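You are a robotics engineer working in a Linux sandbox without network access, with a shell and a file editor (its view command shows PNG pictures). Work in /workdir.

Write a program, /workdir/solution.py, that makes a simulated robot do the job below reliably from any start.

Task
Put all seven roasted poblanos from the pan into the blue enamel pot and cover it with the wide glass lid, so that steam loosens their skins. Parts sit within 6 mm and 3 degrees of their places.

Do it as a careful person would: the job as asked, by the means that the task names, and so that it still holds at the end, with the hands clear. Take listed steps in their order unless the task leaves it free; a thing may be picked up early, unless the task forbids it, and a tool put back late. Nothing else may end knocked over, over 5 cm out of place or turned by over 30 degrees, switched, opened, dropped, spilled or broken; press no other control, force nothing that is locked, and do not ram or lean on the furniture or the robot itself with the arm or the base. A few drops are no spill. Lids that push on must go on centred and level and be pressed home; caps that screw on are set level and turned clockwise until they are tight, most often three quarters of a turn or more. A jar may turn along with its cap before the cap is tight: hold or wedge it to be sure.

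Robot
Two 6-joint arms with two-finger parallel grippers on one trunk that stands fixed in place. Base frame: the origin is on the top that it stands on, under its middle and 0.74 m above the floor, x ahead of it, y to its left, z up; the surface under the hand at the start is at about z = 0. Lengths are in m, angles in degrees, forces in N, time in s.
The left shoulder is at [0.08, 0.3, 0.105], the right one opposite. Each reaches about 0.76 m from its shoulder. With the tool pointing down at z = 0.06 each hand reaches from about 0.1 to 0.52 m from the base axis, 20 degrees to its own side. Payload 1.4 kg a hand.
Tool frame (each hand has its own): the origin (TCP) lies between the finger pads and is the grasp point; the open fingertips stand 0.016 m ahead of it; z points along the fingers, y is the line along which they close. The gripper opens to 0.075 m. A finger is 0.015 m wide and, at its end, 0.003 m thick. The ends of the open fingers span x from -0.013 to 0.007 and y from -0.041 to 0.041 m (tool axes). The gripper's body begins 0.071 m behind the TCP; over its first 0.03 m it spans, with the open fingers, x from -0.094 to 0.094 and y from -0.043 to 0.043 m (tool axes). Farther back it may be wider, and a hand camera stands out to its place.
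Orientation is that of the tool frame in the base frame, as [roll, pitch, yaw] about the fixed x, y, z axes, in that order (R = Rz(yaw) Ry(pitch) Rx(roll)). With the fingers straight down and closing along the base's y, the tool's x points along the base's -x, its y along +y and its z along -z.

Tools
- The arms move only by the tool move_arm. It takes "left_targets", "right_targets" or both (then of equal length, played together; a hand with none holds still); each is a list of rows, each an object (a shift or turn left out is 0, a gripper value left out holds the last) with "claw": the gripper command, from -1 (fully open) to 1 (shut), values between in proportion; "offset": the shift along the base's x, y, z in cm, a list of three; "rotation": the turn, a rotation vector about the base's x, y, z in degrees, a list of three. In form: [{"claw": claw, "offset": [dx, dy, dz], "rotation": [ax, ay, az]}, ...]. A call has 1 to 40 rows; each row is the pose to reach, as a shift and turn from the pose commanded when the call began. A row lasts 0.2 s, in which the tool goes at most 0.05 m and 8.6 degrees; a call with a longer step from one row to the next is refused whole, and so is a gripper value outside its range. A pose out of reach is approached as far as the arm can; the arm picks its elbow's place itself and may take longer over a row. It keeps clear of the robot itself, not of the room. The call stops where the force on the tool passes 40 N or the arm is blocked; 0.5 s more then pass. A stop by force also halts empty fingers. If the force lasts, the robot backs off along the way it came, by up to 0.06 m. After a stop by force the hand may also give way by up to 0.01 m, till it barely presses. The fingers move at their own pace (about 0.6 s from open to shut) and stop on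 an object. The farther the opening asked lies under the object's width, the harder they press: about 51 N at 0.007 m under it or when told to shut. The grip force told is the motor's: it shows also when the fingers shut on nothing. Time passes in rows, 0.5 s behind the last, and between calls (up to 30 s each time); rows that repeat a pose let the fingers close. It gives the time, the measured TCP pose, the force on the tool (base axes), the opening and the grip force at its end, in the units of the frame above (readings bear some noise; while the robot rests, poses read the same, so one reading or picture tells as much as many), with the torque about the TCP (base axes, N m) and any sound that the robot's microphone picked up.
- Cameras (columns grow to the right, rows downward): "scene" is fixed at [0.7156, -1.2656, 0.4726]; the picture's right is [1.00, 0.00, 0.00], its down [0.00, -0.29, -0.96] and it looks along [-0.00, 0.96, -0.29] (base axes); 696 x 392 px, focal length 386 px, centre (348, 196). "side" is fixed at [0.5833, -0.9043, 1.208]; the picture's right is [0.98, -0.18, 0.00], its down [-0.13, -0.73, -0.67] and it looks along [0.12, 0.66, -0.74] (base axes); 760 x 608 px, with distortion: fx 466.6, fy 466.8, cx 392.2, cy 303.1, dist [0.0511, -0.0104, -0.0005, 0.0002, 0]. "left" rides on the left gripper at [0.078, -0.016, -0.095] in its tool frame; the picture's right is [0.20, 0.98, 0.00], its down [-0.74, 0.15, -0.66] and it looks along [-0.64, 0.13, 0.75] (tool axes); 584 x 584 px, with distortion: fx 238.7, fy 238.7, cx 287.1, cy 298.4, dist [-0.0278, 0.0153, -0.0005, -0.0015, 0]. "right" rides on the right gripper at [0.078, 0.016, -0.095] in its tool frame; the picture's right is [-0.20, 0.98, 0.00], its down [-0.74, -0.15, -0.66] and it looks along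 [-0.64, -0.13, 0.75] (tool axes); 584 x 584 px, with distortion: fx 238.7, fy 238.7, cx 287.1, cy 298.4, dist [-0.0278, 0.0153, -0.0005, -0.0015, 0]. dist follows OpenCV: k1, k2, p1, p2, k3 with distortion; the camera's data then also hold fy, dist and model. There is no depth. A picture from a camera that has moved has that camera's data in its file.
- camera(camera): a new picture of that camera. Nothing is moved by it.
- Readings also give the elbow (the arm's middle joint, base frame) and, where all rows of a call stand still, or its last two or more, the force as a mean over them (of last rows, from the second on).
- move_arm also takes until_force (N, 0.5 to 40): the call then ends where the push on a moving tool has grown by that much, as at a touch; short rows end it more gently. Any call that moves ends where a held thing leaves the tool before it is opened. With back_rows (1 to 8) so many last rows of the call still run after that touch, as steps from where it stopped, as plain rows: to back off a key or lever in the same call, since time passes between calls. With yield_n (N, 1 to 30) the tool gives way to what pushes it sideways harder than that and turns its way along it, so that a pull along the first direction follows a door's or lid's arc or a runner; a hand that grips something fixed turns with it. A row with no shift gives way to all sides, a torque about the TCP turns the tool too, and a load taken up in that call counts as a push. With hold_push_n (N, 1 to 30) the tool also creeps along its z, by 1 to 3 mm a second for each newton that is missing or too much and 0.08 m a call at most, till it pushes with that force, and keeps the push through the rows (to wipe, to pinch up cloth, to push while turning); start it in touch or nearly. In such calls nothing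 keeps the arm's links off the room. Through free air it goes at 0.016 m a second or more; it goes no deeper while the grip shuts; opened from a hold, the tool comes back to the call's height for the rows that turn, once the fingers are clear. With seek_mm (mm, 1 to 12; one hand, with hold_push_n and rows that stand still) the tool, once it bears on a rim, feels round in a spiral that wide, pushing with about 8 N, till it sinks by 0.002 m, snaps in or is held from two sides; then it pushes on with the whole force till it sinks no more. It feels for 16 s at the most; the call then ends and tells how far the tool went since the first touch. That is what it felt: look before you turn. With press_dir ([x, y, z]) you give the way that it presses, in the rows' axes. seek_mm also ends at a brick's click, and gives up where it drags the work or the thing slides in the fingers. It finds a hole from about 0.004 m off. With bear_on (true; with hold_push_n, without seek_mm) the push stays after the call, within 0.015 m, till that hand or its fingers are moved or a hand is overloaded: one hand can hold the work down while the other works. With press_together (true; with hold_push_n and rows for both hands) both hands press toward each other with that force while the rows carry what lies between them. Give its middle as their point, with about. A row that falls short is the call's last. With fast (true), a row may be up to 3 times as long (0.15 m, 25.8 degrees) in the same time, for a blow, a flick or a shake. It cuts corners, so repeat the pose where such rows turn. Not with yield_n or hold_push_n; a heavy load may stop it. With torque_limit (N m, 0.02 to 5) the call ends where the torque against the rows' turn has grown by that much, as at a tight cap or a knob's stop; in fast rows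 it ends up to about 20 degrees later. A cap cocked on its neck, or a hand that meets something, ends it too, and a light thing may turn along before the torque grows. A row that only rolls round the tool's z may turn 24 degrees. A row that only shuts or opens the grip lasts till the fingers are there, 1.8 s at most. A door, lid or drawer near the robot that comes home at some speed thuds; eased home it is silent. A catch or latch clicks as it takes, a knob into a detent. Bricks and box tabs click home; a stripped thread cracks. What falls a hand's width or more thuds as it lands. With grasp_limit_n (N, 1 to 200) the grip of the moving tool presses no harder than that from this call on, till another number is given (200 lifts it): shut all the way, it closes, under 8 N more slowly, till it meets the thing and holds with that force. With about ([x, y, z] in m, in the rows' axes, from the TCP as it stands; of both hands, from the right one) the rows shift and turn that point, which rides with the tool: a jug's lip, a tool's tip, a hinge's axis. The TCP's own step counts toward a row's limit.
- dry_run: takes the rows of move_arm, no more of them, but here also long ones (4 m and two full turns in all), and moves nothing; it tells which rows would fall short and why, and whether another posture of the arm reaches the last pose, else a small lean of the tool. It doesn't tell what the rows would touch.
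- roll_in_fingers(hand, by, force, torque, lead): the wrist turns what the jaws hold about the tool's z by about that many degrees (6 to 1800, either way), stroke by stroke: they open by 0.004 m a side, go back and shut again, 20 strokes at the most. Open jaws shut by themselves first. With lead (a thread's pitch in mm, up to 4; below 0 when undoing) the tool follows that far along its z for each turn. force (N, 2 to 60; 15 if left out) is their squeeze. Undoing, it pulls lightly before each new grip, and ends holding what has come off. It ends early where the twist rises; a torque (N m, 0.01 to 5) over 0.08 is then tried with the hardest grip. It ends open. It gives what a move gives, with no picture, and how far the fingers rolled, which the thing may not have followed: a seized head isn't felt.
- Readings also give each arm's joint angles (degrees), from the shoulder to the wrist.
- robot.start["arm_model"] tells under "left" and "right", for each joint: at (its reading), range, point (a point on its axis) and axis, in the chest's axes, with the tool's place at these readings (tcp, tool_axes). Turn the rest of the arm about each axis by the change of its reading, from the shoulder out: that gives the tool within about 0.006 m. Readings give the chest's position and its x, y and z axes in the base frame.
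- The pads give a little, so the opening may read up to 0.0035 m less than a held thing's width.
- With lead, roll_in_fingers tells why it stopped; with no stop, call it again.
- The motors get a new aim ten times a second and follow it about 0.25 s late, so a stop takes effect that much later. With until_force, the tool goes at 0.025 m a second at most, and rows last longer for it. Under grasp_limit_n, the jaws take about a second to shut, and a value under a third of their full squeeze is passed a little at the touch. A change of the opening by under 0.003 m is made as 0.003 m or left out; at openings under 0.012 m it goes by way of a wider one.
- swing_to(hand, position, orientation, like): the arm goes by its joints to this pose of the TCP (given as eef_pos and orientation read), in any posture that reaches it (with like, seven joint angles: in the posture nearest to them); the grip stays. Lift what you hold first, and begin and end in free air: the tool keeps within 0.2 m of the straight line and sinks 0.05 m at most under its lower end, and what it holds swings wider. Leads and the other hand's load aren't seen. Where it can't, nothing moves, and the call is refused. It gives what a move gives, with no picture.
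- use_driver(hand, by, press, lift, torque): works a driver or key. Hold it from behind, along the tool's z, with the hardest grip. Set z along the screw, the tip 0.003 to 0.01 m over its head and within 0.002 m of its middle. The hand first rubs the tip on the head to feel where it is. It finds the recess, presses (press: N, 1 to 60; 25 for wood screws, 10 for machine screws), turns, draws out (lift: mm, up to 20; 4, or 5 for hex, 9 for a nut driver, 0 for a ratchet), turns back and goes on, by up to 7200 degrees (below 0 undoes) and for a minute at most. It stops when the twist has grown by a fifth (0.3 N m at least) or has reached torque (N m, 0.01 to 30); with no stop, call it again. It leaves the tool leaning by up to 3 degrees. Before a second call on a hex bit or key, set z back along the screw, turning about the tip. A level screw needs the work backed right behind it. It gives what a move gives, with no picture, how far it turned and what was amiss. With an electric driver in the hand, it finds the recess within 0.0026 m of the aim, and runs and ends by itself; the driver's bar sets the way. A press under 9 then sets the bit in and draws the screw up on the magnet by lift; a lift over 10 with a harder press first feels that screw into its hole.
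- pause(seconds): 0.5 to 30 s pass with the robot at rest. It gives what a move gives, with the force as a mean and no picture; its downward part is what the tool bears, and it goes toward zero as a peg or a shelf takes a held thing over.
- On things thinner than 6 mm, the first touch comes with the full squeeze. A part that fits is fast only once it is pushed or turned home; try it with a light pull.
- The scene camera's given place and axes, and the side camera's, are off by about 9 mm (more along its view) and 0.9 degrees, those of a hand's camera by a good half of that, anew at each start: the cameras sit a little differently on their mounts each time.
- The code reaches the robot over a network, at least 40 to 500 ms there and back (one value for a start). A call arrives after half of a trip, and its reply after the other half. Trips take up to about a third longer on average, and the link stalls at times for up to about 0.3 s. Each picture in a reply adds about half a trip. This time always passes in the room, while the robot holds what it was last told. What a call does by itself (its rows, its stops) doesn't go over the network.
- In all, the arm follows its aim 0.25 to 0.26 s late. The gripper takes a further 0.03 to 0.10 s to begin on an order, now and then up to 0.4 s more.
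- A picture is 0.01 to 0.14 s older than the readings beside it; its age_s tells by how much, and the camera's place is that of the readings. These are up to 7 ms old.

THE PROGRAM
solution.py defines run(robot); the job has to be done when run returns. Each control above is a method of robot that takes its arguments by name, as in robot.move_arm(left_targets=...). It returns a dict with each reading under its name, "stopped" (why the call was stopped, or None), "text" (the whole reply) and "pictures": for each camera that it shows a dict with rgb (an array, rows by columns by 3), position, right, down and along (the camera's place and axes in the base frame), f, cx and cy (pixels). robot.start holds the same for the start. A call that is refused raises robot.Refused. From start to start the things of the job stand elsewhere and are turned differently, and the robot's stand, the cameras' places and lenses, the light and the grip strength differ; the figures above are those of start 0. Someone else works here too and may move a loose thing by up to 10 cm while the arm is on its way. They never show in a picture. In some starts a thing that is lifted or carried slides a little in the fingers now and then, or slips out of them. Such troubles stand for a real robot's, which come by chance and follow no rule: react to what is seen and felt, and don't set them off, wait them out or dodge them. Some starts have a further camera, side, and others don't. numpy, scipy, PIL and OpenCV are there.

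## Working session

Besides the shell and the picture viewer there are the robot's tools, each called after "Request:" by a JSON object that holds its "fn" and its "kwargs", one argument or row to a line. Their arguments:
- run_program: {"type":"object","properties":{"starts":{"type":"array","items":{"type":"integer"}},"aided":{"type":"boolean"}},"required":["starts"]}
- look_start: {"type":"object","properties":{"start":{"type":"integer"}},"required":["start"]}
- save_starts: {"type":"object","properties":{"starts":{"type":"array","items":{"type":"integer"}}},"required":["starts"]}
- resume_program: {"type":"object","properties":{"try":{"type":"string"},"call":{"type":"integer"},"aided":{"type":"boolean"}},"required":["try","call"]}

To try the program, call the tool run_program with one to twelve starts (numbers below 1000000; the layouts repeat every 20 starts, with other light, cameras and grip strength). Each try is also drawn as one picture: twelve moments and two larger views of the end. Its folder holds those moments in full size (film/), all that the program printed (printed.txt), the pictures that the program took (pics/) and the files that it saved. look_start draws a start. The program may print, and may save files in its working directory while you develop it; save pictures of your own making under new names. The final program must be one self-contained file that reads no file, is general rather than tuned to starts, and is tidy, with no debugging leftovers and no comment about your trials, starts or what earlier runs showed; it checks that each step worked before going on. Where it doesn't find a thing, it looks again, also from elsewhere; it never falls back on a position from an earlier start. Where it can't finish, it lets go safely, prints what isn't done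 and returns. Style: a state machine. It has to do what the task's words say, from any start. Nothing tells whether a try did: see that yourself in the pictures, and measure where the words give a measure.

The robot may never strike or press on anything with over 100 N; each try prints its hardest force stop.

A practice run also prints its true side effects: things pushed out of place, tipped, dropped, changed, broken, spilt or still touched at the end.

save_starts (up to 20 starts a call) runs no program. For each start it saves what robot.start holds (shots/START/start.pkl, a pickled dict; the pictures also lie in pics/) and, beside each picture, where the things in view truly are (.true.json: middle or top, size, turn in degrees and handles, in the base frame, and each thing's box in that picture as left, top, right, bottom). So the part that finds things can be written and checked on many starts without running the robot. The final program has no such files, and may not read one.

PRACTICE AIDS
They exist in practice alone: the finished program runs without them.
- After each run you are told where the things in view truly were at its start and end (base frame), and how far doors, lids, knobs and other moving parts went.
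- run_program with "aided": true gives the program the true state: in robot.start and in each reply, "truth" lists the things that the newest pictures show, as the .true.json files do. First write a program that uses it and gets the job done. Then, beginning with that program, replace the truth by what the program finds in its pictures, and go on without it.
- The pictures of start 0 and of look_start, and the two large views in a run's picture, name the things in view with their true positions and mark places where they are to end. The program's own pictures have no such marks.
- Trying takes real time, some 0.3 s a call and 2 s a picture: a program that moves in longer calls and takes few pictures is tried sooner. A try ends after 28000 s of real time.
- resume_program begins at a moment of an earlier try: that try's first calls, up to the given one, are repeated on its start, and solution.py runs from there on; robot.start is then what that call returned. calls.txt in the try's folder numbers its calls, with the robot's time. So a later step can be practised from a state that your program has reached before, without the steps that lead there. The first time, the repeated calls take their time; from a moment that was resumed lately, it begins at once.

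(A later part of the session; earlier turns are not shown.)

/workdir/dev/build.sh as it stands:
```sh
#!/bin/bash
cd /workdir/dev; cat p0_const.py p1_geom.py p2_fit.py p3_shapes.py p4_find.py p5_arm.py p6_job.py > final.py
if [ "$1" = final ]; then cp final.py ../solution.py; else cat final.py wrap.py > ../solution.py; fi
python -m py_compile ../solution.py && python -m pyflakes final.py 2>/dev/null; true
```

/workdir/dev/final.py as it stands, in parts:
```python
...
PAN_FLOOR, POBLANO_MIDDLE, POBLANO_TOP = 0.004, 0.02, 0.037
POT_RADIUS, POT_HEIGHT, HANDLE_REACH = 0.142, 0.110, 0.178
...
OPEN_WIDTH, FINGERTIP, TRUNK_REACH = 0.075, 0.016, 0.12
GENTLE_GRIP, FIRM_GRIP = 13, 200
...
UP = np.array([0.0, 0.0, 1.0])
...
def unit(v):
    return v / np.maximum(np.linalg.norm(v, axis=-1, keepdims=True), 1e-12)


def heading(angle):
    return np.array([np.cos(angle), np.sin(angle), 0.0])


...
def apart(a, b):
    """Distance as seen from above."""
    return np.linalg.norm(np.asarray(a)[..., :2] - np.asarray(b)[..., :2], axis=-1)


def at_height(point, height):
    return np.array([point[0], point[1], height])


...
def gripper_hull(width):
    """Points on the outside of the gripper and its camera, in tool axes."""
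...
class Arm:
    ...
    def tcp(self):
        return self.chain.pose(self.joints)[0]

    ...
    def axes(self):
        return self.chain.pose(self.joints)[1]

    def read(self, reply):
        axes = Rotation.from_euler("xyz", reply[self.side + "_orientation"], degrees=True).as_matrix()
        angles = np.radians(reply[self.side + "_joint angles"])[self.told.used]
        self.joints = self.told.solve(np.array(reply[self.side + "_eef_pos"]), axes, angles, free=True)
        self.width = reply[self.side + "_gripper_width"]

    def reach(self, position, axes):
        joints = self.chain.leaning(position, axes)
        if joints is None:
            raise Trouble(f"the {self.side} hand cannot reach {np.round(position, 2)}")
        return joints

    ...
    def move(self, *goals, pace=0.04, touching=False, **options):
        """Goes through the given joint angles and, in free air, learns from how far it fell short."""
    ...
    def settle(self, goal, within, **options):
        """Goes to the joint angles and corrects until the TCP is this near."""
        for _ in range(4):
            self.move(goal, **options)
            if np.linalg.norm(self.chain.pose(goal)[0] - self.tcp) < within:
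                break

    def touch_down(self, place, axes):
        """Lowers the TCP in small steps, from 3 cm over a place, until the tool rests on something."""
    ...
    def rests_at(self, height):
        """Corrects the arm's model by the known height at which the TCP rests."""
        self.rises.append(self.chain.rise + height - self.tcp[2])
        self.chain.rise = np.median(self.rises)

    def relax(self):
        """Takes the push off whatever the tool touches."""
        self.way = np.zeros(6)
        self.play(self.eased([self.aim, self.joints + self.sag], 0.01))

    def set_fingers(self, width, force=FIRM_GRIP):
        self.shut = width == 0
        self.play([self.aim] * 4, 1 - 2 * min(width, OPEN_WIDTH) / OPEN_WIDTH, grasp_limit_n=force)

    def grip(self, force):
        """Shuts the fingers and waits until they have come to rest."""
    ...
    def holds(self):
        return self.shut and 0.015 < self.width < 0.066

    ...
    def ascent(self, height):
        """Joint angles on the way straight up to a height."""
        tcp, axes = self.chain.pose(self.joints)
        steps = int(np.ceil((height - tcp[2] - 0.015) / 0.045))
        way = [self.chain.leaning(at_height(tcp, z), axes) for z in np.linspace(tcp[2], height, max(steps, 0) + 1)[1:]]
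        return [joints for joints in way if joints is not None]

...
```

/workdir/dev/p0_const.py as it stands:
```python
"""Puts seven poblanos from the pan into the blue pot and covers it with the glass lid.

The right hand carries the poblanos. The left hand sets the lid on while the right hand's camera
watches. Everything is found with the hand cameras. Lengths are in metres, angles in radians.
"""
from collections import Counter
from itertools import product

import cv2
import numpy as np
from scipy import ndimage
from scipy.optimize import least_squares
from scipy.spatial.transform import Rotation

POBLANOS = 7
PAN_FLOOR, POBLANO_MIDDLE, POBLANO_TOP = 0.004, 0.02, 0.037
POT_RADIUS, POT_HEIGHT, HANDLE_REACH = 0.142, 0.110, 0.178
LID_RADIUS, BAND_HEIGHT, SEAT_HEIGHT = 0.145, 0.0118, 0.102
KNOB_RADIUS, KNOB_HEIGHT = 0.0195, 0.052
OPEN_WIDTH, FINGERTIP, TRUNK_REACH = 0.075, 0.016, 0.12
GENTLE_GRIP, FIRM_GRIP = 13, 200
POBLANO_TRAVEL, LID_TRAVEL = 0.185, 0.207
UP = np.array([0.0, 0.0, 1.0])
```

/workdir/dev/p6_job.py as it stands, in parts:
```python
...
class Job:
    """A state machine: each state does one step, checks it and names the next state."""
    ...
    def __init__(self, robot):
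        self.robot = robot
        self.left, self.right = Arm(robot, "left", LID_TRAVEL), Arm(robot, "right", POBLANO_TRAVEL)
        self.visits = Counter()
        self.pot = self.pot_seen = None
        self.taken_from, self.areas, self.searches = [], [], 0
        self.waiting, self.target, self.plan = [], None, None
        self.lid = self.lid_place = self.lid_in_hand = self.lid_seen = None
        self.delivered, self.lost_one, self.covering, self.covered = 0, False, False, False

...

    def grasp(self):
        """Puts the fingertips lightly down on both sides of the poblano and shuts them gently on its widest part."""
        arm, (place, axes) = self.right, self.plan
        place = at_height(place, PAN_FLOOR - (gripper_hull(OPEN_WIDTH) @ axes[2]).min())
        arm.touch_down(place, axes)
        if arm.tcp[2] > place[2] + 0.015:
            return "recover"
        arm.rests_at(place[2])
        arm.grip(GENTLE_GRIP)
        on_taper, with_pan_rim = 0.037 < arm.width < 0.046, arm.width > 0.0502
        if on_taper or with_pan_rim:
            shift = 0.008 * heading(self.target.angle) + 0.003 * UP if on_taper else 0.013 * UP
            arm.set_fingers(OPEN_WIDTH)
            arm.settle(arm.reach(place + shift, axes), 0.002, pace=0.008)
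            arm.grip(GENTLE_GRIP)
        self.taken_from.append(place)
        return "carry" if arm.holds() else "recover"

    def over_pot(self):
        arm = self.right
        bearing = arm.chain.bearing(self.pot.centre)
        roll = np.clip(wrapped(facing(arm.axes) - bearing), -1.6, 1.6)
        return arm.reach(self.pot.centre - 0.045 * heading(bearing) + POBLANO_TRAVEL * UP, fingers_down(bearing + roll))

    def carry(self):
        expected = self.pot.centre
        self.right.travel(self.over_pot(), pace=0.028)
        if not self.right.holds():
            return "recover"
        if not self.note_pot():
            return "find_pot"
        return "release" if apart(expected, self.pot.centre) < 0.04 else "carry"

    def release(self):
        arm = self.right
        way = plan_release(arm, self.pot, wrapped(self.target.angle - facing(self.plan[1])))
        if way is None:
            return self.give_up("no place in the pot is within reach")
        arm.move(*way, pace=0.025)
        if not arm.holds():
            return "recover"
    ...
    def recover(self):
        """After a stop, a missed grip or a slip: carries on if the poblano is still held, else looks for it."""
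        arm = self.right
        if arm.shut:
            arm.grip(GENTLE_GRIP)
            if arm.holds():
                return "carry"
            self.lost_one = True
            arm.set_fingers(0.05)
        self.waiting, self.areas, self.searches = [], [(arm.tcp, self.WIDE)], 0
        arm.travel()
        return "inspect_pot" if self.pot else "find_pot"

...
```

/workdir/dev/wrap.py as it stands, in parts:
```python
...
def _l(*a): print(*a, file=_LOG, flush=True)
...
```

```bash
cd /workdir/dev && cat wrap.py exp2.py ditch.py summ.py grips.py lib.py; ls ../; ls ../tries 2>/dev/null | tail -30
```

```text
# ======== development logging ========
import pickle, traceback, time
np.set_printoptions(precision=4, suppress=True, linewidth=200)
_LOG = open('dev.log', 'w'); _N = [0]; _ST = ['']; _CALL = [0]; _TRUTH = [None]
def _l(*a): print(*a, file=_LOG, flush=True)
_look = Arm.look
def _look2(self):
    v = _look(self); _N[0] += 1
    d = dict(rgb=cv2.imencode('.png', v.rgb)[1], eye=v.eye, axes=v.axes, matrix=v.matrix, dist=v.dist, hidden=cv2.imencode('.png', v.hidden)[1], tcp=self.tcp, tool=self.axes, width=self.width, side=self.side, truth=_TRUTH[0], mount=self.mount, pot=None if _JOB.pot is None else _JOB.pot.centre)
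    pickle.dump(d, open('v%03d_%s.pkl' % (_N[0], _ST[0]), 'wb')); _l('   look', _N[0], self.side)
    return v
Arm.look = _look2
_move = Arm.move
def _move2(self, *goals, **kw):
    if not goals: return
    ok = True
    try: _move(self, *goals, **kw)
    except Trouble as e: ok = e
    g = self.chain.pose(goals[-1])
    _l('   move', self.side[0], 'ok' if ok is True else 'STOP', 'goal', g[0].round(3), 'err', ((self.tcp - g[0]) * 1000).round(1), 'lean %.0f roll %.0f' % (np.degrees(np.arccos(-g[1][2, 2])), np.degrees(goals[-1][5])), 'w', self.width, 'F', _F.get(self.side), 'call', _CALL[0])
    if ok is not True: raise ok
Arm.move = _move2
def _spy(name, show):
    f = globals()[name]
    def g(*a, **k):
        r = f(*a, **k); _l('     ', name, None if r is None else show(r)); return r
    globals()[name] = g
_rs = lambda r: (r.values.round(4), round(float(r.support), 2))
for _n in ('find_pot', 'fit_lid', 'refit_pot_wall'): _spy(_n, _rs)
_spy('area_gained', lambda a: round(a, 5))
_spy('handle_direction', lambda a: round(np.degrees(a)))
_spy('find_poblanos', lambda F: ' '.join('(%.3f %.3f %.0f m%.2f)' % (*p.centre[:2], np.degrees(p.angle), p.match) for p in F))
_lop = Job.lid_on_pot
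def _lop2(self, *a, **k):
    r = _lop(self, *a, **k); _l('      REL', None if r is None else ((r.centre * 1000).round(1), np.degrees(r.values[3:]).round(1)), [(t['centre'], t['tilt']) for t in _TRUTH[0] or [] if 'lid' in t['name'] or 'pot' in t['name']]); return r
Job.lid_on_pot = _lop2
_F = {}
class _Robot:
    def __init__(s, r): s.r = r; s.start = r.start; s.Refused = r.Refused
    def __getattr__(s, n):
        def f(**k):
            _CALL[0] += 1; rep = getattr(s.r, n)(**k)
            if rep.get('truth') is not None and n == 'camera': _TRUTH[0] = rep['truth']
            for h in ('left', 'right'):
                if h + '_ft_force' in rep: _F[h] = rep[h + '_ft_force']
            if 'right_grip_force' in rep: _F['rg'] = rep['right_grip_force']
            if rep.get('stopped'): _l('   STOPPED', rep['stopped'], 'call', _CALL[0]); print('stop:', _ST[0], rep['stopped'][11:52])
            for line in rep.get('text', '').split('\n'):
                if 'sound' in line or 'heard' in line: _l('   SOUND', line)
            if 'clock' in rep: _F['t'] = rep['clock']
            return rep
        return f
def _state(name):
    f = getattr(Job, name)
    def g(self):
        _ST[0] = name; _l('STATE', name, 't', _F.get('t'), 'call', _CALL[0], 'skewR', np.degrees(self.right.chain.skew).round(1), round(self.right.chain.rise, 4), 'w', self.right.width, 'gf', _F.get('rg'), 'in', self.delivered)
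        try: return f(self)
        except Exception as e: _l('   EXC', repr(e)[:150]); raise
    setattr(Job, name, g)
for _n in ('raise_hands find_pot survey approach grasp carry release inspect_pot recover watch_pot find_lid take_lid lift_lid seat_lid let_go_of_lid recover_lid check_cover make_room').split():
    if hasattr(Job, _n): _state(_n)
def run(robot):
    global _JOB
    _JOB = Job(_Robot(robot))
    try: _JOB.run()
    except Exception: traceback.print_exc(file=_LOG); print(traceback.format_exc()[-600:])
    print({k: v for k, v in _JOB.visits.items() if k in ('survey', 'approach', 'recover', 'find_pot', 'find_lid', 'take_lid', 'recover_lid', 'seat_lid', 'make_room')}, 'in', _JOB.delivered, 'covered', _JOB.covered, 't', _F.get('t'))
    _LOG.flush()


# ======== emulated drops beside the pot ========
_carry = Job.carry; _D = dict(n=0, armed=True); _rng = np.random.default_rng(int(time.time() * 1000) % 100000)
def _carry2(self):
    arm = self.right
    if _D['armed'] and _D['n'] < 4 and not self.visits['make_room'] and not [t for t in _TRUTH[0] or [] if 'pobl' in t['name'] and .14 < apart(t['centre'], self.pot.centre) < .19]:
        _D['armed'] = False; _D['n'] += 1; _ST[0] = 'emul'
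        az, r, roll = np.radians(_rng.uniform(-110, -70)), _rng.uniform(.16, .172), _rng.choice([0, 0, 0, _rng.uniform(-1., 1.)])
        p = self.pot.centre + r * heading(az) + POBLANO_TRAVEL * UP
        arm.travel(arm.reach(p, fingers_down(wrapped(az + np.pi / 2 + roll + _rng.uniform(-.3, .3), np.pi))), pace=.028)
        _l('STATE EMUL drop ] 0 w', np.degrees(az).round(), round(r, 3), round(roll, 2))
        arm.set_fingers(arm.width + .02); arm.shut = True
        return 'recover'
    return _carry(self)
Job.carry = _carry2
_release = Job.release
def _release2(self):
    _D['armed'] = True
    return _release(self)
Job.release = _release2
import re,glob,sys,pickle,numpy as np
for run in sorted(glob.glob('/workdir/runs/'+sys.argv[1]+'*')):
    print(run[-9:]); prev=None; acts=[]; st=''
    for l in open(run+'/dev.log'):
        if l.startswith('STATE'): st=l.split()[1]; first=True
        if st in('EMUL','make_room','grasp','release') and first and ('move' in l or st=='EMUL'):
            m=re.search(r'lean (\S+) roll (\S+)',l); acts.append(st+(m.group(1) if m and st=='grasp' else '')); first=False
        if l.strip().startswith('look'):
            d=pickle.load(open(glob.glob(run+'/v%03d_*'%int(l.split()[1]))[0],'rb'))
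            if not d['truth']: continue
            pot=[t for t in d['truth'] if 'pot' in t['name']]; pan=[t for t in d['truth'] if 'pan' in t['name']]
            if not pot or not pan: continue
            c=np.array(pot[0]['centre'][:2]); o=[]
            for t in d['truth']:
                e=np.array(t['centre'][:2])-c
                if 'pobl' in t['name'] and .14<np.hypot(*e)<.235 and t['centre'][2]<.06: o.append('r%.0f az%.0f z%.0f t%d y%d'%(np.hypot(*e)*1e3,np.degrees(np.arctan2(e[1],e[0])),t['centre'][2]*1e3,t['tilt'],t['yaw']))
            s=(sorted(o),'rim %.0f'%((c[1]-pan[0]['centre'][1]-.15)*1e3))
            if acts and (s!=prev or any('room' in a for a in acts)): print('  ',l.split()[1],acts,*s)
            if s!=prev or acts: acts=[]
            prev=s
import re,glob,sys
for run in sorted(glob.glob('/workdir/runs/'+sys.argv[1]+'*')):
    L=open(run+'/dev.log').read().split('\n'); out=[]; st=''; first=False
    for i,l in enumerate(L):
        if l.startswith('STATE'):
            w=l.split(); prev=st; st=w[1]; first=True
            rise=float(re.search(r'\] (\S+) w',l).group(1))
            if st=='carry' and prev=='grasp': out.append('G%.0f/%s(r%+.0f)'%(float(w[w.index('w')+1])*1e4,w[w.index('gf')+1],rise*1e3))
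            elif prev=='grasp': out.append('regrasp(r%+.0f)'%(rise*1e3))
            if st in('survey',): out.append('s')
            if st in('recover','recover_lid','find_pot','watch_pot','find_lid','take_lid','seat_lid','check_cover','make_room'): out.append(st)
        elif l.strip().startswith('move') and st=='release' and first:
            first=False; g=re.search(r'goal \[(.*?)\]',l).group(1).split(); out.append('z%.0f'%(float(g[2])*1e3))
        elif 'STOPPED' in l: out.append('<<'+l[22:75]+'>>')
        elif 'SOUND' in l: out.append('('+l.split(':')[-1].strip()+')')
        elif 'EXC' in l and 'stopped in' not in l: out.append(l.strip())
        elif 'REL' in l: out.append('R' if 'None' not in l[:16] else 'Rnone')
        if st=='grasp' and 'move' in l:
            f=[float(x) for x in re.search(r'F \[(.*?)\]',l).group(1).split(',')]
            if f[2]>13: out.append('F%.0f!'%f[2])
    print(run.split('/')[-1],' '.join(out))
import re,glob,sys,pickle,numpy as np
for run in sorted(glob.glob('/workdir/runs/'+sys.argv[1]+'*')):
    L=open(run+'/dev.log').read().split('STATE ')
    for i,b in enumerate(L):
        if b.startswith('carry') and L[i-1].startswith('grasp'):
            slip='left the tool' in b or 'left the tool' in L[i+1]
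            n=int(re.findall(r'look (\d+)',L[i-2])[-1]); d=pickle.load(open(glob.glob(run+'/v%03d_*'%n)[0],'rb'))
            F=re.findall(r'\((\S+) (\S+) (\S+) m(\S+)\)',L[i-2].split('find_poblanos')[-1].split('\n')[0]); F=np.array(F,float)
            m=re.findall(r'goal \[(.*?)\] err \[(.*?)\] lean (\S+) roll (\S+)',L[i-1])[-1]; g=np.array(m[0].split(),float)+np.array(m[1].split(),float)/1e3
            f=F[np.argmin(np.hypot(*(F[:,:2]-g[:2]).T))]
            T=[t for t in d['truth'] if 'poblano' in t['name']]; t=min(T,key=lambda t:np.hypot(*(np.array(t['centre'][:2])-g[:2])))
            a=np.radians(f[2]); h=np.array([np.cos(a),np.sin(a)]); e=g[:2]-t['centre'][:2]
            yaw=np.degrees(np.arctan2(-d['tool'][1,0],-d['tool'][0,0]))
            w=b.split('\n')[0].split()
            if slip or len(sys.argv)>2: print(run[-8:],'v%d'%n,'SLIP' if slip else '    ','at',g.round(3),'along %+.0f across %+.0f'%(e@h*1e3,(h[0]*e[1]-h[1]*e[0])*1e3),'stem-fwd' if np.cos(np.radians(yaw-f[2]))>0 else 'stem-back','lean',m[2],'m',f[3],'w',w[w.index('w')+1],'gf',w[w.index('gf')+1],'size',t['size'],'tilt',t['tilt'])
import pickle,time,glob,os,sys
exec(open('/workdir/dev/final.py').read())
np.set_printoptions(precision=4,suppress=True,linewidth=200)
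def load(run,n):
    f=glob.glob(f'/workdir/runs/{run}*/v{n:03d}_*.pkl')[0] if isinstance(n,int) else n
    d=pickle.load(open(f,'rb')); v=View(cv2.imdecode(d['rgb'],1),d['eye'],d['axes'],d['matrix'],d['dist'],cv2.imdecode(d['hidden'],0)); v.d=d; v.name=f.split('/')[-2]+' '+f.split('/')[-1][1:-4]
    return v
def views(run,state=''): return [load(run,f) for f in sorted(glob.glob(f'/workdir/runs/{run}*/v*_{state}*.pkl'))]
def T(v,name): return [t for t in v.d['truth'] or [] if name in t['name']]
def pic(v,s=.8,rows=400,mask=True):
    im=v.rgb[:rows,:,::-1].copy()
    if mask: cv2.drawContours(im,cv2.findContours(v.hidden[:rows].copy(),cv2.RETR_LIST,cv2.CHAIN_APPROX_NONE)[0],-1,(255,0,255),1)
    im=cv2.resize(im,None,fx=s,fy=s,interpolation=cv2.INTER_AREA if s<1 else cv2.INTER_CUBIC); cv2.putText(im,v.name,(3,13),0,.45,(0,255,255),1); return im
def dots(im,px,s=.8,col=(0,0,255)):
    for u in px:
        if abs(u).max()<2000: cv2.circle(im,(int(((u[0]+.5)*s-.5)*16),int(((u[1]+.5)*s-.5)*16)),12,col,-1,cv2.LINE_AA,4)
    return im
def sheet(ims,n,name='v'):
    ims=list(ims)
    while len(ims)%n: ims.append(ims[0]*0)
    cv2.imwrite(f'/workdir/dev/{name}.png',np.vstack([np.hstack(ims[i:i+n]) for i in range(0,len(ims),n)]))
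__pycache__
dev
pics
runs
shots
solution.py
start0
```

```bash
cd /workdir/dev && ls ../runs | tr '\n' ' '; echo; grep -l "recover_lid" ../runs/*/dev.log; for r in 009 010 014; do python summ.py $r | grep -E "<<|recover" | cut -c1-700; done
```

```text
002_start5 003_start5 004_start5 005_start0 005_start1 005_start10 005_start12 005_start17 005_start3 005_start4 005_start9 006_start3 007_start0 007_start1 007_start2 007_start6 007_start7 007_start8 008_start0 008_start1 009_start1 009_start11 009_start13 009_start7 010_start24 010_start25 010_start29 010_start30 010_start32 010_start34 010_start35 010_start36 010_start37 010_start38 010_start39 010_start43 011_start3 011_start5 011_start9 012_start3 013_start3 014_start20 014_start21 014_start22 014_start23 014_start26 014_start27 014_start28 014_start31 014_start33 014_start40 014_start41 014_start42 015_start26 015_start31 016_start26 017_start10 017_start16 017_start3 017_start5 017_start7 017_start9 
../runs/010_start24/dev.log
../runs/011_start3/dev.log
009_start1 find_pot s F14! G501/6.1(r+0) z50 G498/5.3(r-2) z47 G495/6.4(r-1) z71 G489/4.5(r-3) <<row 6 (right hand): the held thing left the tool; the>> recover find_pot s G495/5.0(r-4) z73 G489/4.6(r-1) z71 s s G474/7.7(r-1) z96 G495/5.1(r-2) z100 s s s watch_pot find_lid take_lid watch_pot seat_lid R R R R check_cover R
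010_start24 find_pot s G499/5.4(r-3) z43 G487/5.0(r-3) z35 G493/5.1(r-3) z61 G499/6.8(r-2) z66 G496/7.1(r-3) z78 G496/5.1(r-2) z81 G496/5.8(r-3) z70 s s s watch_pot find_lid take_lid <<row 5 (left hand): the held thing left the tool; the >> recover_lid find_lid take_lid watch_pot seat_lid R R R R R check_cover R
010_start29 find_pot s G486/6.1(r-0) z45 G493/5.7(r-1) z31 G493/4.9(r-1) <<row 13 (right hand): the held thing left the tool; th>> (thud) recover find_pot s G500/7.3(r-2) z52 G489/4.6(r-2) z55 regrasp(r-2) recover find_pot s G498/4.9(r+0) z72 s G489/4.8(r-0) z82 G518/8.3(r+1) z86 s s s watch_pot find_lid take_lid watch_pot seat_lid R R R check_cover R
010_start34 find_pot s G500/7.3(r-3) z42 F13! G500/7.2(r-2) z35 G496/6.3(r-2) z55 G495/7.0(r-2) z68 G500/5.9(r-2) z91 G498/5.6(r-2) z72 s s F14! G485/4.4(r-2) <<row 5 (right hand): the held thing left the tool; the>> recover find_pot s F15! G474/8.4(r-2) z92 s s s watch_pot find_lid take_lid watch_pot seat_lid R R R R check_cover R
014_start20 find_pot s G500/5.4(r-2) z31 G500/6.8(r-4) z52 G473/7.2(r-4) <<row 18 (right hand): the held thing left the tool; th>> (thud) recover s G500/5.9(r-5) z52 G493/5.6(r-5) <<row 5 (right hand): the held thing left the tool; the>> recover s G473/7.7(r-5) z52 G490/5.1(r-6) <<row 5 (right hand): the held thing left the tool; the>> recover s G490/7.0(r-7) <<row 6 (right hand): the held thing left the tool; the>> recover s G493/6.0(r-6) z77 G490/4.6(r-6) z83 s G493/6.0(r-5) z90 s s s watch_pot find_lid take_lid watch_pot seat_lid R R R check_cover R
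014_start26 find_pot s G490/7.3(r+0) z42 G476/8.9(r+0) z56 G499/6.3(r-0) z55 G490/5.4(r+0) <<row 7 (right hand): the held thing left the tool; the>> recover s G471/5.8(r-0) <<row 5 (right hand): the held thing left the tool; the>> recover s G490/5.4(r-1) <<row 6 (right hand): the held thing left the tool; the>> recover s G490/5.2(r-1) <<row 6 (right hand): the held thing left the tool; the>> recover s G476/7.3(r-1) z64 G492/5.6(r-1) z64 G499/5.8(r-1) z92 G492/6.3(r-1) z87 s s s watch_pot find_lid take_lid watch_pot seat_lid R R R check_cover R
```

```bash
cd /workdir/dev && python - <<'E'
s=open('p6_job.py').read()
old=s[s.index("    def grasp(self):"):s.index("    def over_pot(self):")]
new='''    def grasp(self):
        """Puts the fingertips lightly down on both sides of the poblano and shuts them gently on its widest part."""
        arm, (place, axes) = self.right, self.plan
        place = at_height(place, PAN_FLOOR - (gripper_hull(OPEN_WIDTH) @ axes[2]).min())
        misses = sum(apart(place, earlier) < 0.03 for earlier in self.missed_at)
        self.taken_from.append(place)
        arm.touch_down(place, axes)
        if arm.tcp[2] > place[2] + 0.018:
            return "recover"
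        if misses % 3:
            self.draw_aside(place, axes, self.pot.centre - place if misses % 3 == 1 else place - self.pot.centre)
        else:
            arm.rests_at(place[2])
        arm.grip(GENTLE_GRIP)
        if 0.037 < arm.width < 0.046:
            arm.set_fingers(OPEN_WIDTH)
            arm.settle(arm.reach(arm.tcp + 0.008 * heading(self.target.angle) + 0.003 * UP, axes), 0.002, pace=0.008)
            arm.grip(GENTLE_GRIP)
        return "lift"

    def draw_aside(self, place, axes, direction):
        """Shifts the poblano with the fingertips just over the pan's rim, so that a finger fits in between."""
        arm, across = self.right, unit(at_height(axes[:, 1], 0))
        aside = place + 0.012 * np.sign(across @ direction) * across
        arm.settle(arm.reach(place + 0.015 * UP, axes), 0.002, pace=0.008)
        arm.set_fingers(0.058, GENTLE_GRIP)
        arm.move(arm.reach(aside + 0.015 * UP, axes), pace=0.008, touching=True)
        arm.move(arm.reach(aside - PAN_FLOOR * UP, axes), pace=0.008, touching=True)
        arm.relax()

    def lift(self):
        arm = self.right
        self.missed_at.append(self.taken_from[-1])
        if arm.holds():
            arm.move(*arm.ascent(arm.tcp[2] + 0.05), pace=0.02)
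        if not arm.holds():
            return "recover"
        self.missed_at.pop()
        return "carry"

'''
s=s.replace(old,new)
s=s.replace("self.taken_from, self.areas, self.searches = [], [], 0","self.taken_from, self.missed_at, self.areas, self.searches = [], [], [], 0")
s=s.replace("            self.lost_one = True\n","            self.lost_one = apart(arm.tcp, self.pot.centre) < POT_RADIUS + 0.1 and arm.tcp[2] > 0.09\n")
open('p6_job.py','w').write(s)
E
sed -n '/def grasp/,/def over_pot/p' p6_job.py | head -5; grep -n "lost_one" p6_job.py
```

```text
    def grasp(self):
        """Puts the fingertips lightly down on both sides of the poblano and shuts them gently on its widest part."""
        arm, (place, axes) = self.right, self.plan
        place = at_height(place, PAN_FLOOR - (gripper_hull(OPEN_WIDTH) @ axes[2]).min())
        misses = sum(apart(place, earlier) < 0.03 for earlier in self.missed_at)
116:        self.delivered, self.lost_one, self.covering, self.covered = 0, False, False, False
177:            if self.lost_one and area_gained(self.pot.contents, contents) > 0.0018:
179:            self.pot.contents, self.lost_one = contents, False
344:            self.lost_one = apart(arm.tcp, self.pot.centre) < POT_RADIUS + 0.1 and arm.tcp[2] > 0.09
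```

```bash
cd /workdir/dev && python - <<'E'
s=open('p6_job.py').read()
old=s[s.index("    def grasp(self):"):s.index("    def over_pot(self):")]
new='''    def grasp(self):
        """Puts the fingertips lightly down on both sides of the poblano and shuts them gently on its widest part."""
        arm, (place, axes) = self.right, self.plan
        place = at_height(place, PAN_FLOOR - (gripper_hull(OPEN_WIDTH) @ axes[2]).min())
        side = (0, 1, -1)[sum(apart(place, earlier) < 0.03 for earlier in self.tried_at) % 3]
        self.tried_at.append(place)
        arm.touch_down(place, axes)
        if arm.tcp[2] > place[2] + 0.018:
            return "recover"
        if side:
            place = self.draw_aside(place, axes, side * (self.pot.centre - place))
        else:
            arm.rests_at(place[2])
        arm.grip(GENTLE_GRIP)
        on_taper, with_pan_rim = 0.037 < arm.width < 0.046, arm.width > 0.0502
        if on_taper or with_pan_rim:
            shift = 0.008 * heading(self.target.angle) + 0.003 * UP if on_taper else 0.013 * UP
            arm.set_fingers(OPEN_WIDTH)
            arm.settle(arm.reach(place + shift, axes), 0.002, pace=0.008)
            arm.grip(GENTLE_GRIP)
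        return "lift" if arm.holds() else "recover"

    def draw_aside(self, place, axes, direction):
        """Shifts a poblano that was missed before, so that a finger fits between it and the pan's rim."""
        arm, across = self.right, unit(at_height(axes[:, 1], 0))
        aside = place + 0.012 * np.sign(across @ direction) * across
        arm.settle(arm.reach(place + PAN_RIM * UP, axes), 0.002, pace=0.008)
        arm.set_fingers(0.058, GENTLE_GRIP)
        for height in (PAN_RIM, -PAN_FLOOR):
            arm.move(arm.reach(aside + height * UP, axes), pace=0.008, touching=True)
        arm.relax()
        return aside - PAN_FLOOR * UP

    def lift(self):
        arm = self.right
        arm.move(*arm.ascent(arm.tcp[2] + 0.05), pace=0.02)
        if not arm.holds():
            return "recover"
        self.taken_from.append(self.tried_at.pop())
        return "carry"

'''
s=s.replace(old,new)
s=s.replace("self.taken_from, self.missed_at, self.areas","self.tried_at, self.taken_from, self.areas")
open('p6_job.py','w').write(s)
s=open('p0_const.py').read()
s=s.replace("PAN_FLOOR, POBLANO_MIDDLE, POBLANO_TOP = 0.004, 0.02, 0.037","PAN_FLOOR, PAN_RIM, POBLANO_MIDDLE, POBLANO_TOP = 0.004, 0.014, 0.02, 0.037")
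open('p0_const.py','w').write(s)
s=open('wrap.py').read()
s=s.replace("approach grasp carry","approach grasp lift carry")
s=s.replace("_F = {}\n","_F = {}\n_da = Job.draw_aside\ndef _da2(self, *a):\n    _l('   DRAW'); return _da(self, *a)\nJob.draw_aside = _da2\n")
open('wrap.py','w').write(s)
s=open('summ.py').read()
s=s.replace("if st=='carry' and prev=='grasp'","if st=='lift' and prev=='grasp'").replace("        elif 'STOPPED' in l","        elif 'DRAW' in l: out.append('DRAW')\n        elif 'STOPPED' in l").replace("l[22:75]","l[22:60]")
open('summ.py','w').write(s)
E
./build.sh && cat exp2.py >> ../solution.py
```

```text
(no output)
```

Request:
{"fn": "run_program", "kwargs": {
  "starts": [3,5,9,7,10,16],
  "aided": true
}}

```text
start 3: the program ran to its end; ended at 447 s after 234 calls; force stops 0; side effects: none; picture: runs/018_start3/film.png
truly, at the start (base frame, m): blue enamel pot middle [0.286, 0.088, 0.055], turned 180.0 degrees; roasted poblano middle [0.452, -0.197, 0.021], turned -156.0 degrees; roasted poblano middle [0.376, -0.182, 0.021], turned 13.0 degrees; roasted poblano middle [0.296, -0.197, 0.021], turned -159.0 degrees; roasted poblano middle [0.216, -0.197, 0.021], turned -169.0 degrees; roasted poblano middle [0.42, -0.323, 0.021], turned 28.0 degrees; roasted poblano middle [0.333, -0.339, 0.021], turned -170.0 degrees; roasted poblano middle [0.251, -0.323, 0.021], turned 23.0 degrees; wide glass lid middle [0.331, 0.428, 0.03], turned 86.0 degrees; roasting pan middle [0.335, -0.261, 0.007], turned 90.0 degrees; mill spindle middle [0.205, -0.498, 0.098], turned 90.0 degrees; spindle block middle [0.205, -0.52, 0.019], turned 90.0 degrees; crank washer middle [0.205, -0.548, 0.039], turned 90.0 degrees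; clay dish middle [0.06, -0.505, 0.019], turned 90.0 degrees; nylon bush middle [0.145, -0.602, 0.012], turned 90.0 degrees
truly, at the end (base frame, m): blue enamel pot middle [0.286, 0.088, 0.055], turned 180.0 degrees; roasted poblano middle [0.346, 0.045, 0.021], turned 20.0 degrees; roasted poblano middle [0.27, 0.066, 0.021], turned 8.0 degrees; roasted poblano middle [0.307, 0.15, 0.021], turned -119.0 degrees; roasted poblano middle [0.373, 0.134, 0.021], turned -160.0 degrees; roasted poblano middle [0.232, 0.143, 0.021], turned -77.0 degrees; roasted poblano middle [0.206, 0.085, 0.02], turned 169.0 degrees; roasted poblano middle [0.251, 0.015, 0.021], turned 57.0 degrees; wide glass lid middle [0.284, 0.088, 0.132], turned 16.0 degrees; roasting pan middle [0.334, -0.253, 0.007], turned 88.0 degrees; mill spindle middle [0.205, -0.498, 0.098], turned 90.0 degrees
{'find_pot': 1, 'approach': 13, 'survey': 8, 'recover': 1, 'find_lid': 1, 'take_lid': 1, 'seat_lid': 1} in 7 covered True t 446.3

start 5: the program ran to its end; ended at 727 s after 360 calls; force stops 0; side effects: none; picture: runs/018_start5/film.png
truly, at the start (base frame, m): blue enamel pot middle [0.35, 0.08, 0.055], turned 165.0 degrees; roasted poblano middle [0.488, -0.191, 0.021], turned -155.0 degrees; roasted poblano middle [0.412, -0.175, 0.021], turned 13.0 degrees; roasted poblano middle [0.332, -0.191, 0.021], turned -158.0 degrees; roasted poblano middle [0.252, -0.191, 0.021], turned -168.0 degrees; roasted poblano middle [0.456, -0.317, 0.021], turned 28.0 degrees; roasted poblano middle [0.37, -0.333, 0.021], turned -169.0 degrees; roasted poblano middle [0.287, -0.318, 0.021], turned 23.0 degrees; wide glass lid middle [0.374, 0.427, 0.03], turned 89.0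 degrees; roasting pan middle [0.371, -0.255, 0.007], turned 90.0 degrees; mill spindle middle [0.255, -0.498, 0.098], turned 90.0 degrees; spindle block middle [0.255, -0.52, 0.019], turned 90.0 degrees; clay dish middle [0.11, -0.505, 0.019], turned 90.0 degrees; nylon bush middle [0.195, -0.602, 0.012], turned 90.0 degrees; feed worm middle [0.205, -0.665, 0.017], turned 90.0 degrees; corn husk tamale middle [0.301, 0.152, -0.284], turned 90.0 degrees
truly, at the end (base frame, m): blue enamel pot middle [0.346, 0.118, 0.055], turned 164.0 degrees; roasted poblano middle [0.303, 0.136, 0.021], turned 60.0 degrees; roasted poblano middle [0.28, 0.064, 0.021], turned -2.0 degrees; roasted poblano middle [0.388, 0.162, 0.021], turned -36.0 degrees; roasted poblano middle [0.397, 0.1, 0.021], turned -107.0 degrees; roasted poblano middle [0.322, 0.191, 0.023], turned -48.0 degrees; roasted poblano middle [0.343, 0.046, 0.021], turned -26.0 degrees; roasted poblano middle [0.393, 0.205, 0.04], turned 96.0 degrees; wide glass lid middle [0.345, 0.117, 0.132], turned 35.0 degrees; roasting pan middle [0.376, -0.25, 0.007], turned 89.0 degrees
{'find_pot': 1, 'approach': 20, 'survey': 13, 'recover': 4, 'make_room': 1, 'find_lid': 1, 'take_lid': 1, 'seat_lid': 1} in 7 covered True t 726.1

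start 9: the program ran to its end; ended at 625 s after 331 calls; force stops 0; side effects: none; picture: runs/018_start9/film.png
truly, at the start (base frame, m): blue enamel pot middle [0.4, -0.02, 0.055], turned 165.0 degrees; roasted poblano middle [0.541, -0.293, 0.021], turned -156.0 degrees; roasted poblano middle [0.465, -0.277, 0.021], turned 13.0 degrees; roasted poblano middle [0.385, -0.292, 0.021], turned -159.0 degrees; roasted poblano middle [0.305, -0.292, 0.021], turned -169.0 degrees; roasted poblano middle [0.508, -0.419, 0.021], turned 28.0 degrees; roasted poblano middle [0.422, -0.434, 0.021], turned -170.0 degrees; roasted poblano middle [0.339, -0.419, 0.021], turned 23.0 degrees; wide glass lid middle [0.437, 0.326, 0.03], turned 95.0 degrees; roasting pan middle [0.424, -0.357, 0.007], turned 90.0 degrees; mill spindle middle [0.305, -0.598, 0.098], turned 90.0 degrees; spindle block middle [0.305, -0.62, 0.019], turned 90.0 degrees; crank washer middle [0.305, -0.648, 0.039], turned 90.0 degrees; clay dish middle [0.16, -0.605, 0.019], turned 90.0 degrees; slotted divider middle [0.369, 0.27, -0.31], turned 90.0 degrees; slotted divider middle [0.333, 0.27, -0.31], turned 90.0 degrees
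truly, at the end (base frame, m): blue enamel pot middle [0.391, 0.008, 0.055], turned 165.0 degrees; roasted poblano middle [0.477, 0.01, 0.021], turned 35.0 degrees; roasted poblano middle [0.336, -0.004, 0.021], turned 61.0 degrees; roasted poblano middle [0.373, 0.098, 0.036], turned -170.0 degrees; roasted poblano middle [0.433, 0.053, 0.021], turned -177.0 degrees; roasted poblano middle [0.407, -0.043, 0.021], turned 164.0 degrees; roasted poblano middle [0.435, 0.103, 0.026], turned -89.0 degrees; roasted poblano middle [0.36, 0.044, 0.021], turned 35.0 degrees; wide glass lid middle [0.39, 0.009, 0.132], turned 43.0 degrees; roasting pan middle [0.425, -0.365, 0.007], turned 88.0 degrees; mill spindle middle [0.305, -0.598, 0.098], turned 90.0 degrees; spindle block middle [0.305, -0.62, 0.019], turned 90.0 degrees; crank washer middle [0.305, -0.648, 0.039], turned 90.0 degrees; clay dish middle [0.16, -0.605, 0.019], turned 90.0 degrees
{'find_pot': 1, 'approach': 21, 'survey': 15, 'recover': 4, 'make_room': 1, 'find_lid': 2, 'take_lid': 2, 'seat_lid': 1} in 7 covered True t 624.7

start 7: the program ran to its end; ended at 485 s after 256 calls; force stops 0; side effects: none; picture: runs/018_start7/film.png
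truly, at the start (base frame, m): blue enamel pot middle [0.4, 0.13, 0.055], turned 165.0 degrees; roasted poblano middle [0.547, -0.141, 0.021], turned -156.0 degrees; roasted poblano middle [0.471, -0.124, 0.021], turned 12.0 degrees; roasted poblano middle [0.391, -0.138, 0.021], turned -159.0 degrees; roasted poblano middle [0.311, -0.137, 0.021], turned -169.0 degrees; roasted poblano middle [0.513, -0.267, 0.021], turned 27.0 degrees; roasted poblano middle [0.426, -0.28, 0.021], turned -170.0 degrees; roasted poblano middle [0.344, -0.264, 0.021], turned 22.0 degrees; wide glass lid middle [0.444, 0.472, 0.03], turned 95.0 degrees; roasting pan middle [0.429, -0.203, 0.007], turned 89.0 degrees; mill spindle middle [0.305, -0.448, 0.098], turned 90.0 degrees; spindle block middle [0.305, -0.47, 0.019], turned 90.0 degrees; crank washer middle [0.305, -0.498, 0.039], turned 90.0 degrees; clay dish middle [0.16, -0.455, 0.019], turned 90.0 degrees; nylon bush middle [0.245, -0.552, 0.012], turned 90.0 degrees; wing nut middle [0.325, -0.6, 0.01], turned -170.0 degrees
truly, at the end (base frame, m): blue enamel pot middle [0.397, 0.157, 0.055], turned 164.0 degrees; roasted poblano middle [0.333, 0.098, 0.028], turned 81.0 degrees; roasted poblano middle [0.406, 0.175, 0.021], turned -142.0 degrees; roasted poblano middle [0.466, 0.221, 0.021], turned -92.0 degrees; roasted poblano middle [0.407, 0.093, 0.021], turned -168.0 degrees; roasted poblano middle [0.472, 0.133, 0.032], turned 127.0 degrees; roasted poblano middle [0.357, 0.159, 0.021], turned -144.0 degrees; roasted poblano middle [0.396, 0.24, 0.027], turned 4.0 degrees; wide glass lid middle [0.396, 0.157, 0.132], turned 46.0 degrees; roasting pan middle [0.429, -0.204, 0.007], turned 89.0 degrees
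{'find_pot': 1, 'approach': 14, 'survey': 9, 'recover': 1, 'make_room': 1, 'find_lid': 1, 'take_lid': 1, 'seat_lid': 1} in 7 covered True t 484.9

start 10: the program ran to its end; ended at 700 s after 362 calls; force stops 0; side effects: none; picture: runs/018_start10/film.png
truly, at the start (base frame, m): blue enamel pot middle [0.26, 0.036, 0.055], turned 6.0 degrees; roasted poblano middle [0.483, -0.238, 0.021], turned -156.0 degrees; roasted poblano middle [0.407, -0.222, 0.021], turned 12.0 degrees; roasted poblano middle [0.326, -0.236, 0.021], turned -159.0 degrees; roasted poblano middle [0.247, -0.235, 0.021], turned -169.0 degrees; roasted poblano middle [0.449, -0.364, 0.021], turned 27.0 degrees; roasted poblano middle [0.362, -0.378, 0.021], turned -170.0 degrees; roasted poblano middle [0.28, -0.362, 0.021], turned 22.0 degrees; wide glass lid middle [0.405, 0.371, 0.03], turned 92.0 degrees; roasting pan middle [0.365, -0.301, 0.007], turned 89.0 degrees; mill spindle middle [0.255, -0.548, 0.098], turned 90.0 degrees; spindle block middle [0.255, -0.57, 0.019], turned 90.0 degrees; crank washer middle [0.255, -0.598, 0.039], turned 90.0 degrees; clay dish middle [0.11, -0.555, 0.019], turned 90.0 degrees; nylon bush middle [0.195, -0.652, 0.012], turned 90.0 degrees; wing nut middle [0.275, -0.7, 0.01], turned -170.0 degrees
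truly, at the end (base frame, m): blue enamel pot middle [0.256, 0.078, 0.055], turned 5.0 degrees; roasted poblano middle [0.198, 0.12, 0.026], turned 71.0 degrees; roasted poblano middle [0.263, 0.139, 0.021], turned 69.0 degrees; roasted poblano middle [0.34, 0.038, 0.021], turned 11.0 degrees; roasted poblano middle [0.291, 0.072, 0.021], turned 141.0 degrees; roasted poblano middle [0.193, 0.073, 0.021], turned 63.0 degrees; roasted poblano middle [0.352, 0.139, 0.019], turned -126.0 degrees; roasted poblano middle [0.261, 0.011, 0.021], turned 104.0 degrees; wide glass lid middle [0.256, 0.077, 0.132], turned 36.0 degrees; roasting pan middle [0.368, -0.305, 0.007], turned 90.0 degrees
stop: lift row 4 (right hand): the held thing left t
stop: lift row 5 (right hand): the held thing left t
{'find_pot': 1, 'approach': 20, 'survey': 12, 'recover': 4, 'make_room': 1, 'find_lid': 1, 'take_lid': 1, 'seat_lid': 1} in 7 covered True t 700.1

start 16: the program ran to its end; ended at 600 s after 282 calls; force stops 0; side effects: none; picture: runs/018_start16/film.png
truly, at the start (base frame, m): blue enamel pot middle [0.258, -0.005, 0.055], turned 175.0 degrees; roasted poblano middle [0.492, -0.279, 0.021], turned -154.0 degrees; roasted poblano middle [0.415, -0.265, 0.021], turned 14.0 degrees; roasted poblano middle [0.336, -0.282, 0.021], turned -157.0 degrees; roasted poblano middle [0.256, -0.284, 0.021], turned -167.0 degrees; roasted poblano middle [0.463, -0.406, 0.021], turned 29.0 degrees; roasted poblano middle [0.376, -0.423, 0.021], turned -168.0 degrees; roasted poblano middle [0.293, -0.41, 0.021], turned 24.0 degrees; wide glass lid middle [0.365, 0.323, 0.03], turned 95.0 degrees; roasting pan middle [0.377, -0.346, 0.007], turned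 91.0 degrees; mill spindle middle [0.255, -0.598, 0.098], turned 90.0 degrees; spindle block middle [0.255, -0.62, 0.019], turned 90.0 degrees; crank washer middle [0.255, -0.648, 0.039], turned 90.0 degrees; slotted divider middle [0.319, 0.27, -0.31], turned 90.0 degrees; clay dish middle [0.11, -0.605, 0.019], turned 90.0 degrees; slotted divider middle [0.283, 0.27, -0.31], turned 90.0 degrees
truly, at the end (base frame, m): blue enamel pot middle [0.258, -0.005, 0.055], turned 175.0 degrees; roasted poblano middle [0.333, -0.05, 0.026], turned 170.0 degrees; roasted poblano middle [0.177, -0.219, 0.012], turned -147.0 degrees; roasted poblano middle [0.275, 0.015, 0.021], turned -134.0 degrees; roasted poblano middle [0.301, -0.167, 0.017], turned -71.0 degrees; roasted poblano middle [0.23, -0.06, 0.021], turned 126.0 degrees; roasted poblano middle [0.19, 0.006, 0.021], turned -126.0 degrees; roasted poblano middle [0.245, 0.074, 0.021], turned -114.0 degrees; wide glass lid middle [0.365, 0.323, 0.03], turned 95.0 degrees; roasting pan middle [0.377, -0.346, 0.007], turned 91.0 degrees; mill spindle middle [0.255, -0.598, 0.098], turned 90.0 degrees; clay dish middle [0.11, -0.605, 0.019], turned 90.0 degrees; spindle block middle [0.255, -0.62, 0.019], turned 90.0 degrees; crank washer middle [0.255, -0.648, 0.039], turned 90.0 degrees
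Not done, because too many tries to recover: 5 of 7 poblanos are known to be in the pot, and it is not covered.
{'find_pot': 1, 'approach': 47, 'survey': 23, 'recover': 21} in 5 covered False t 600.3
```

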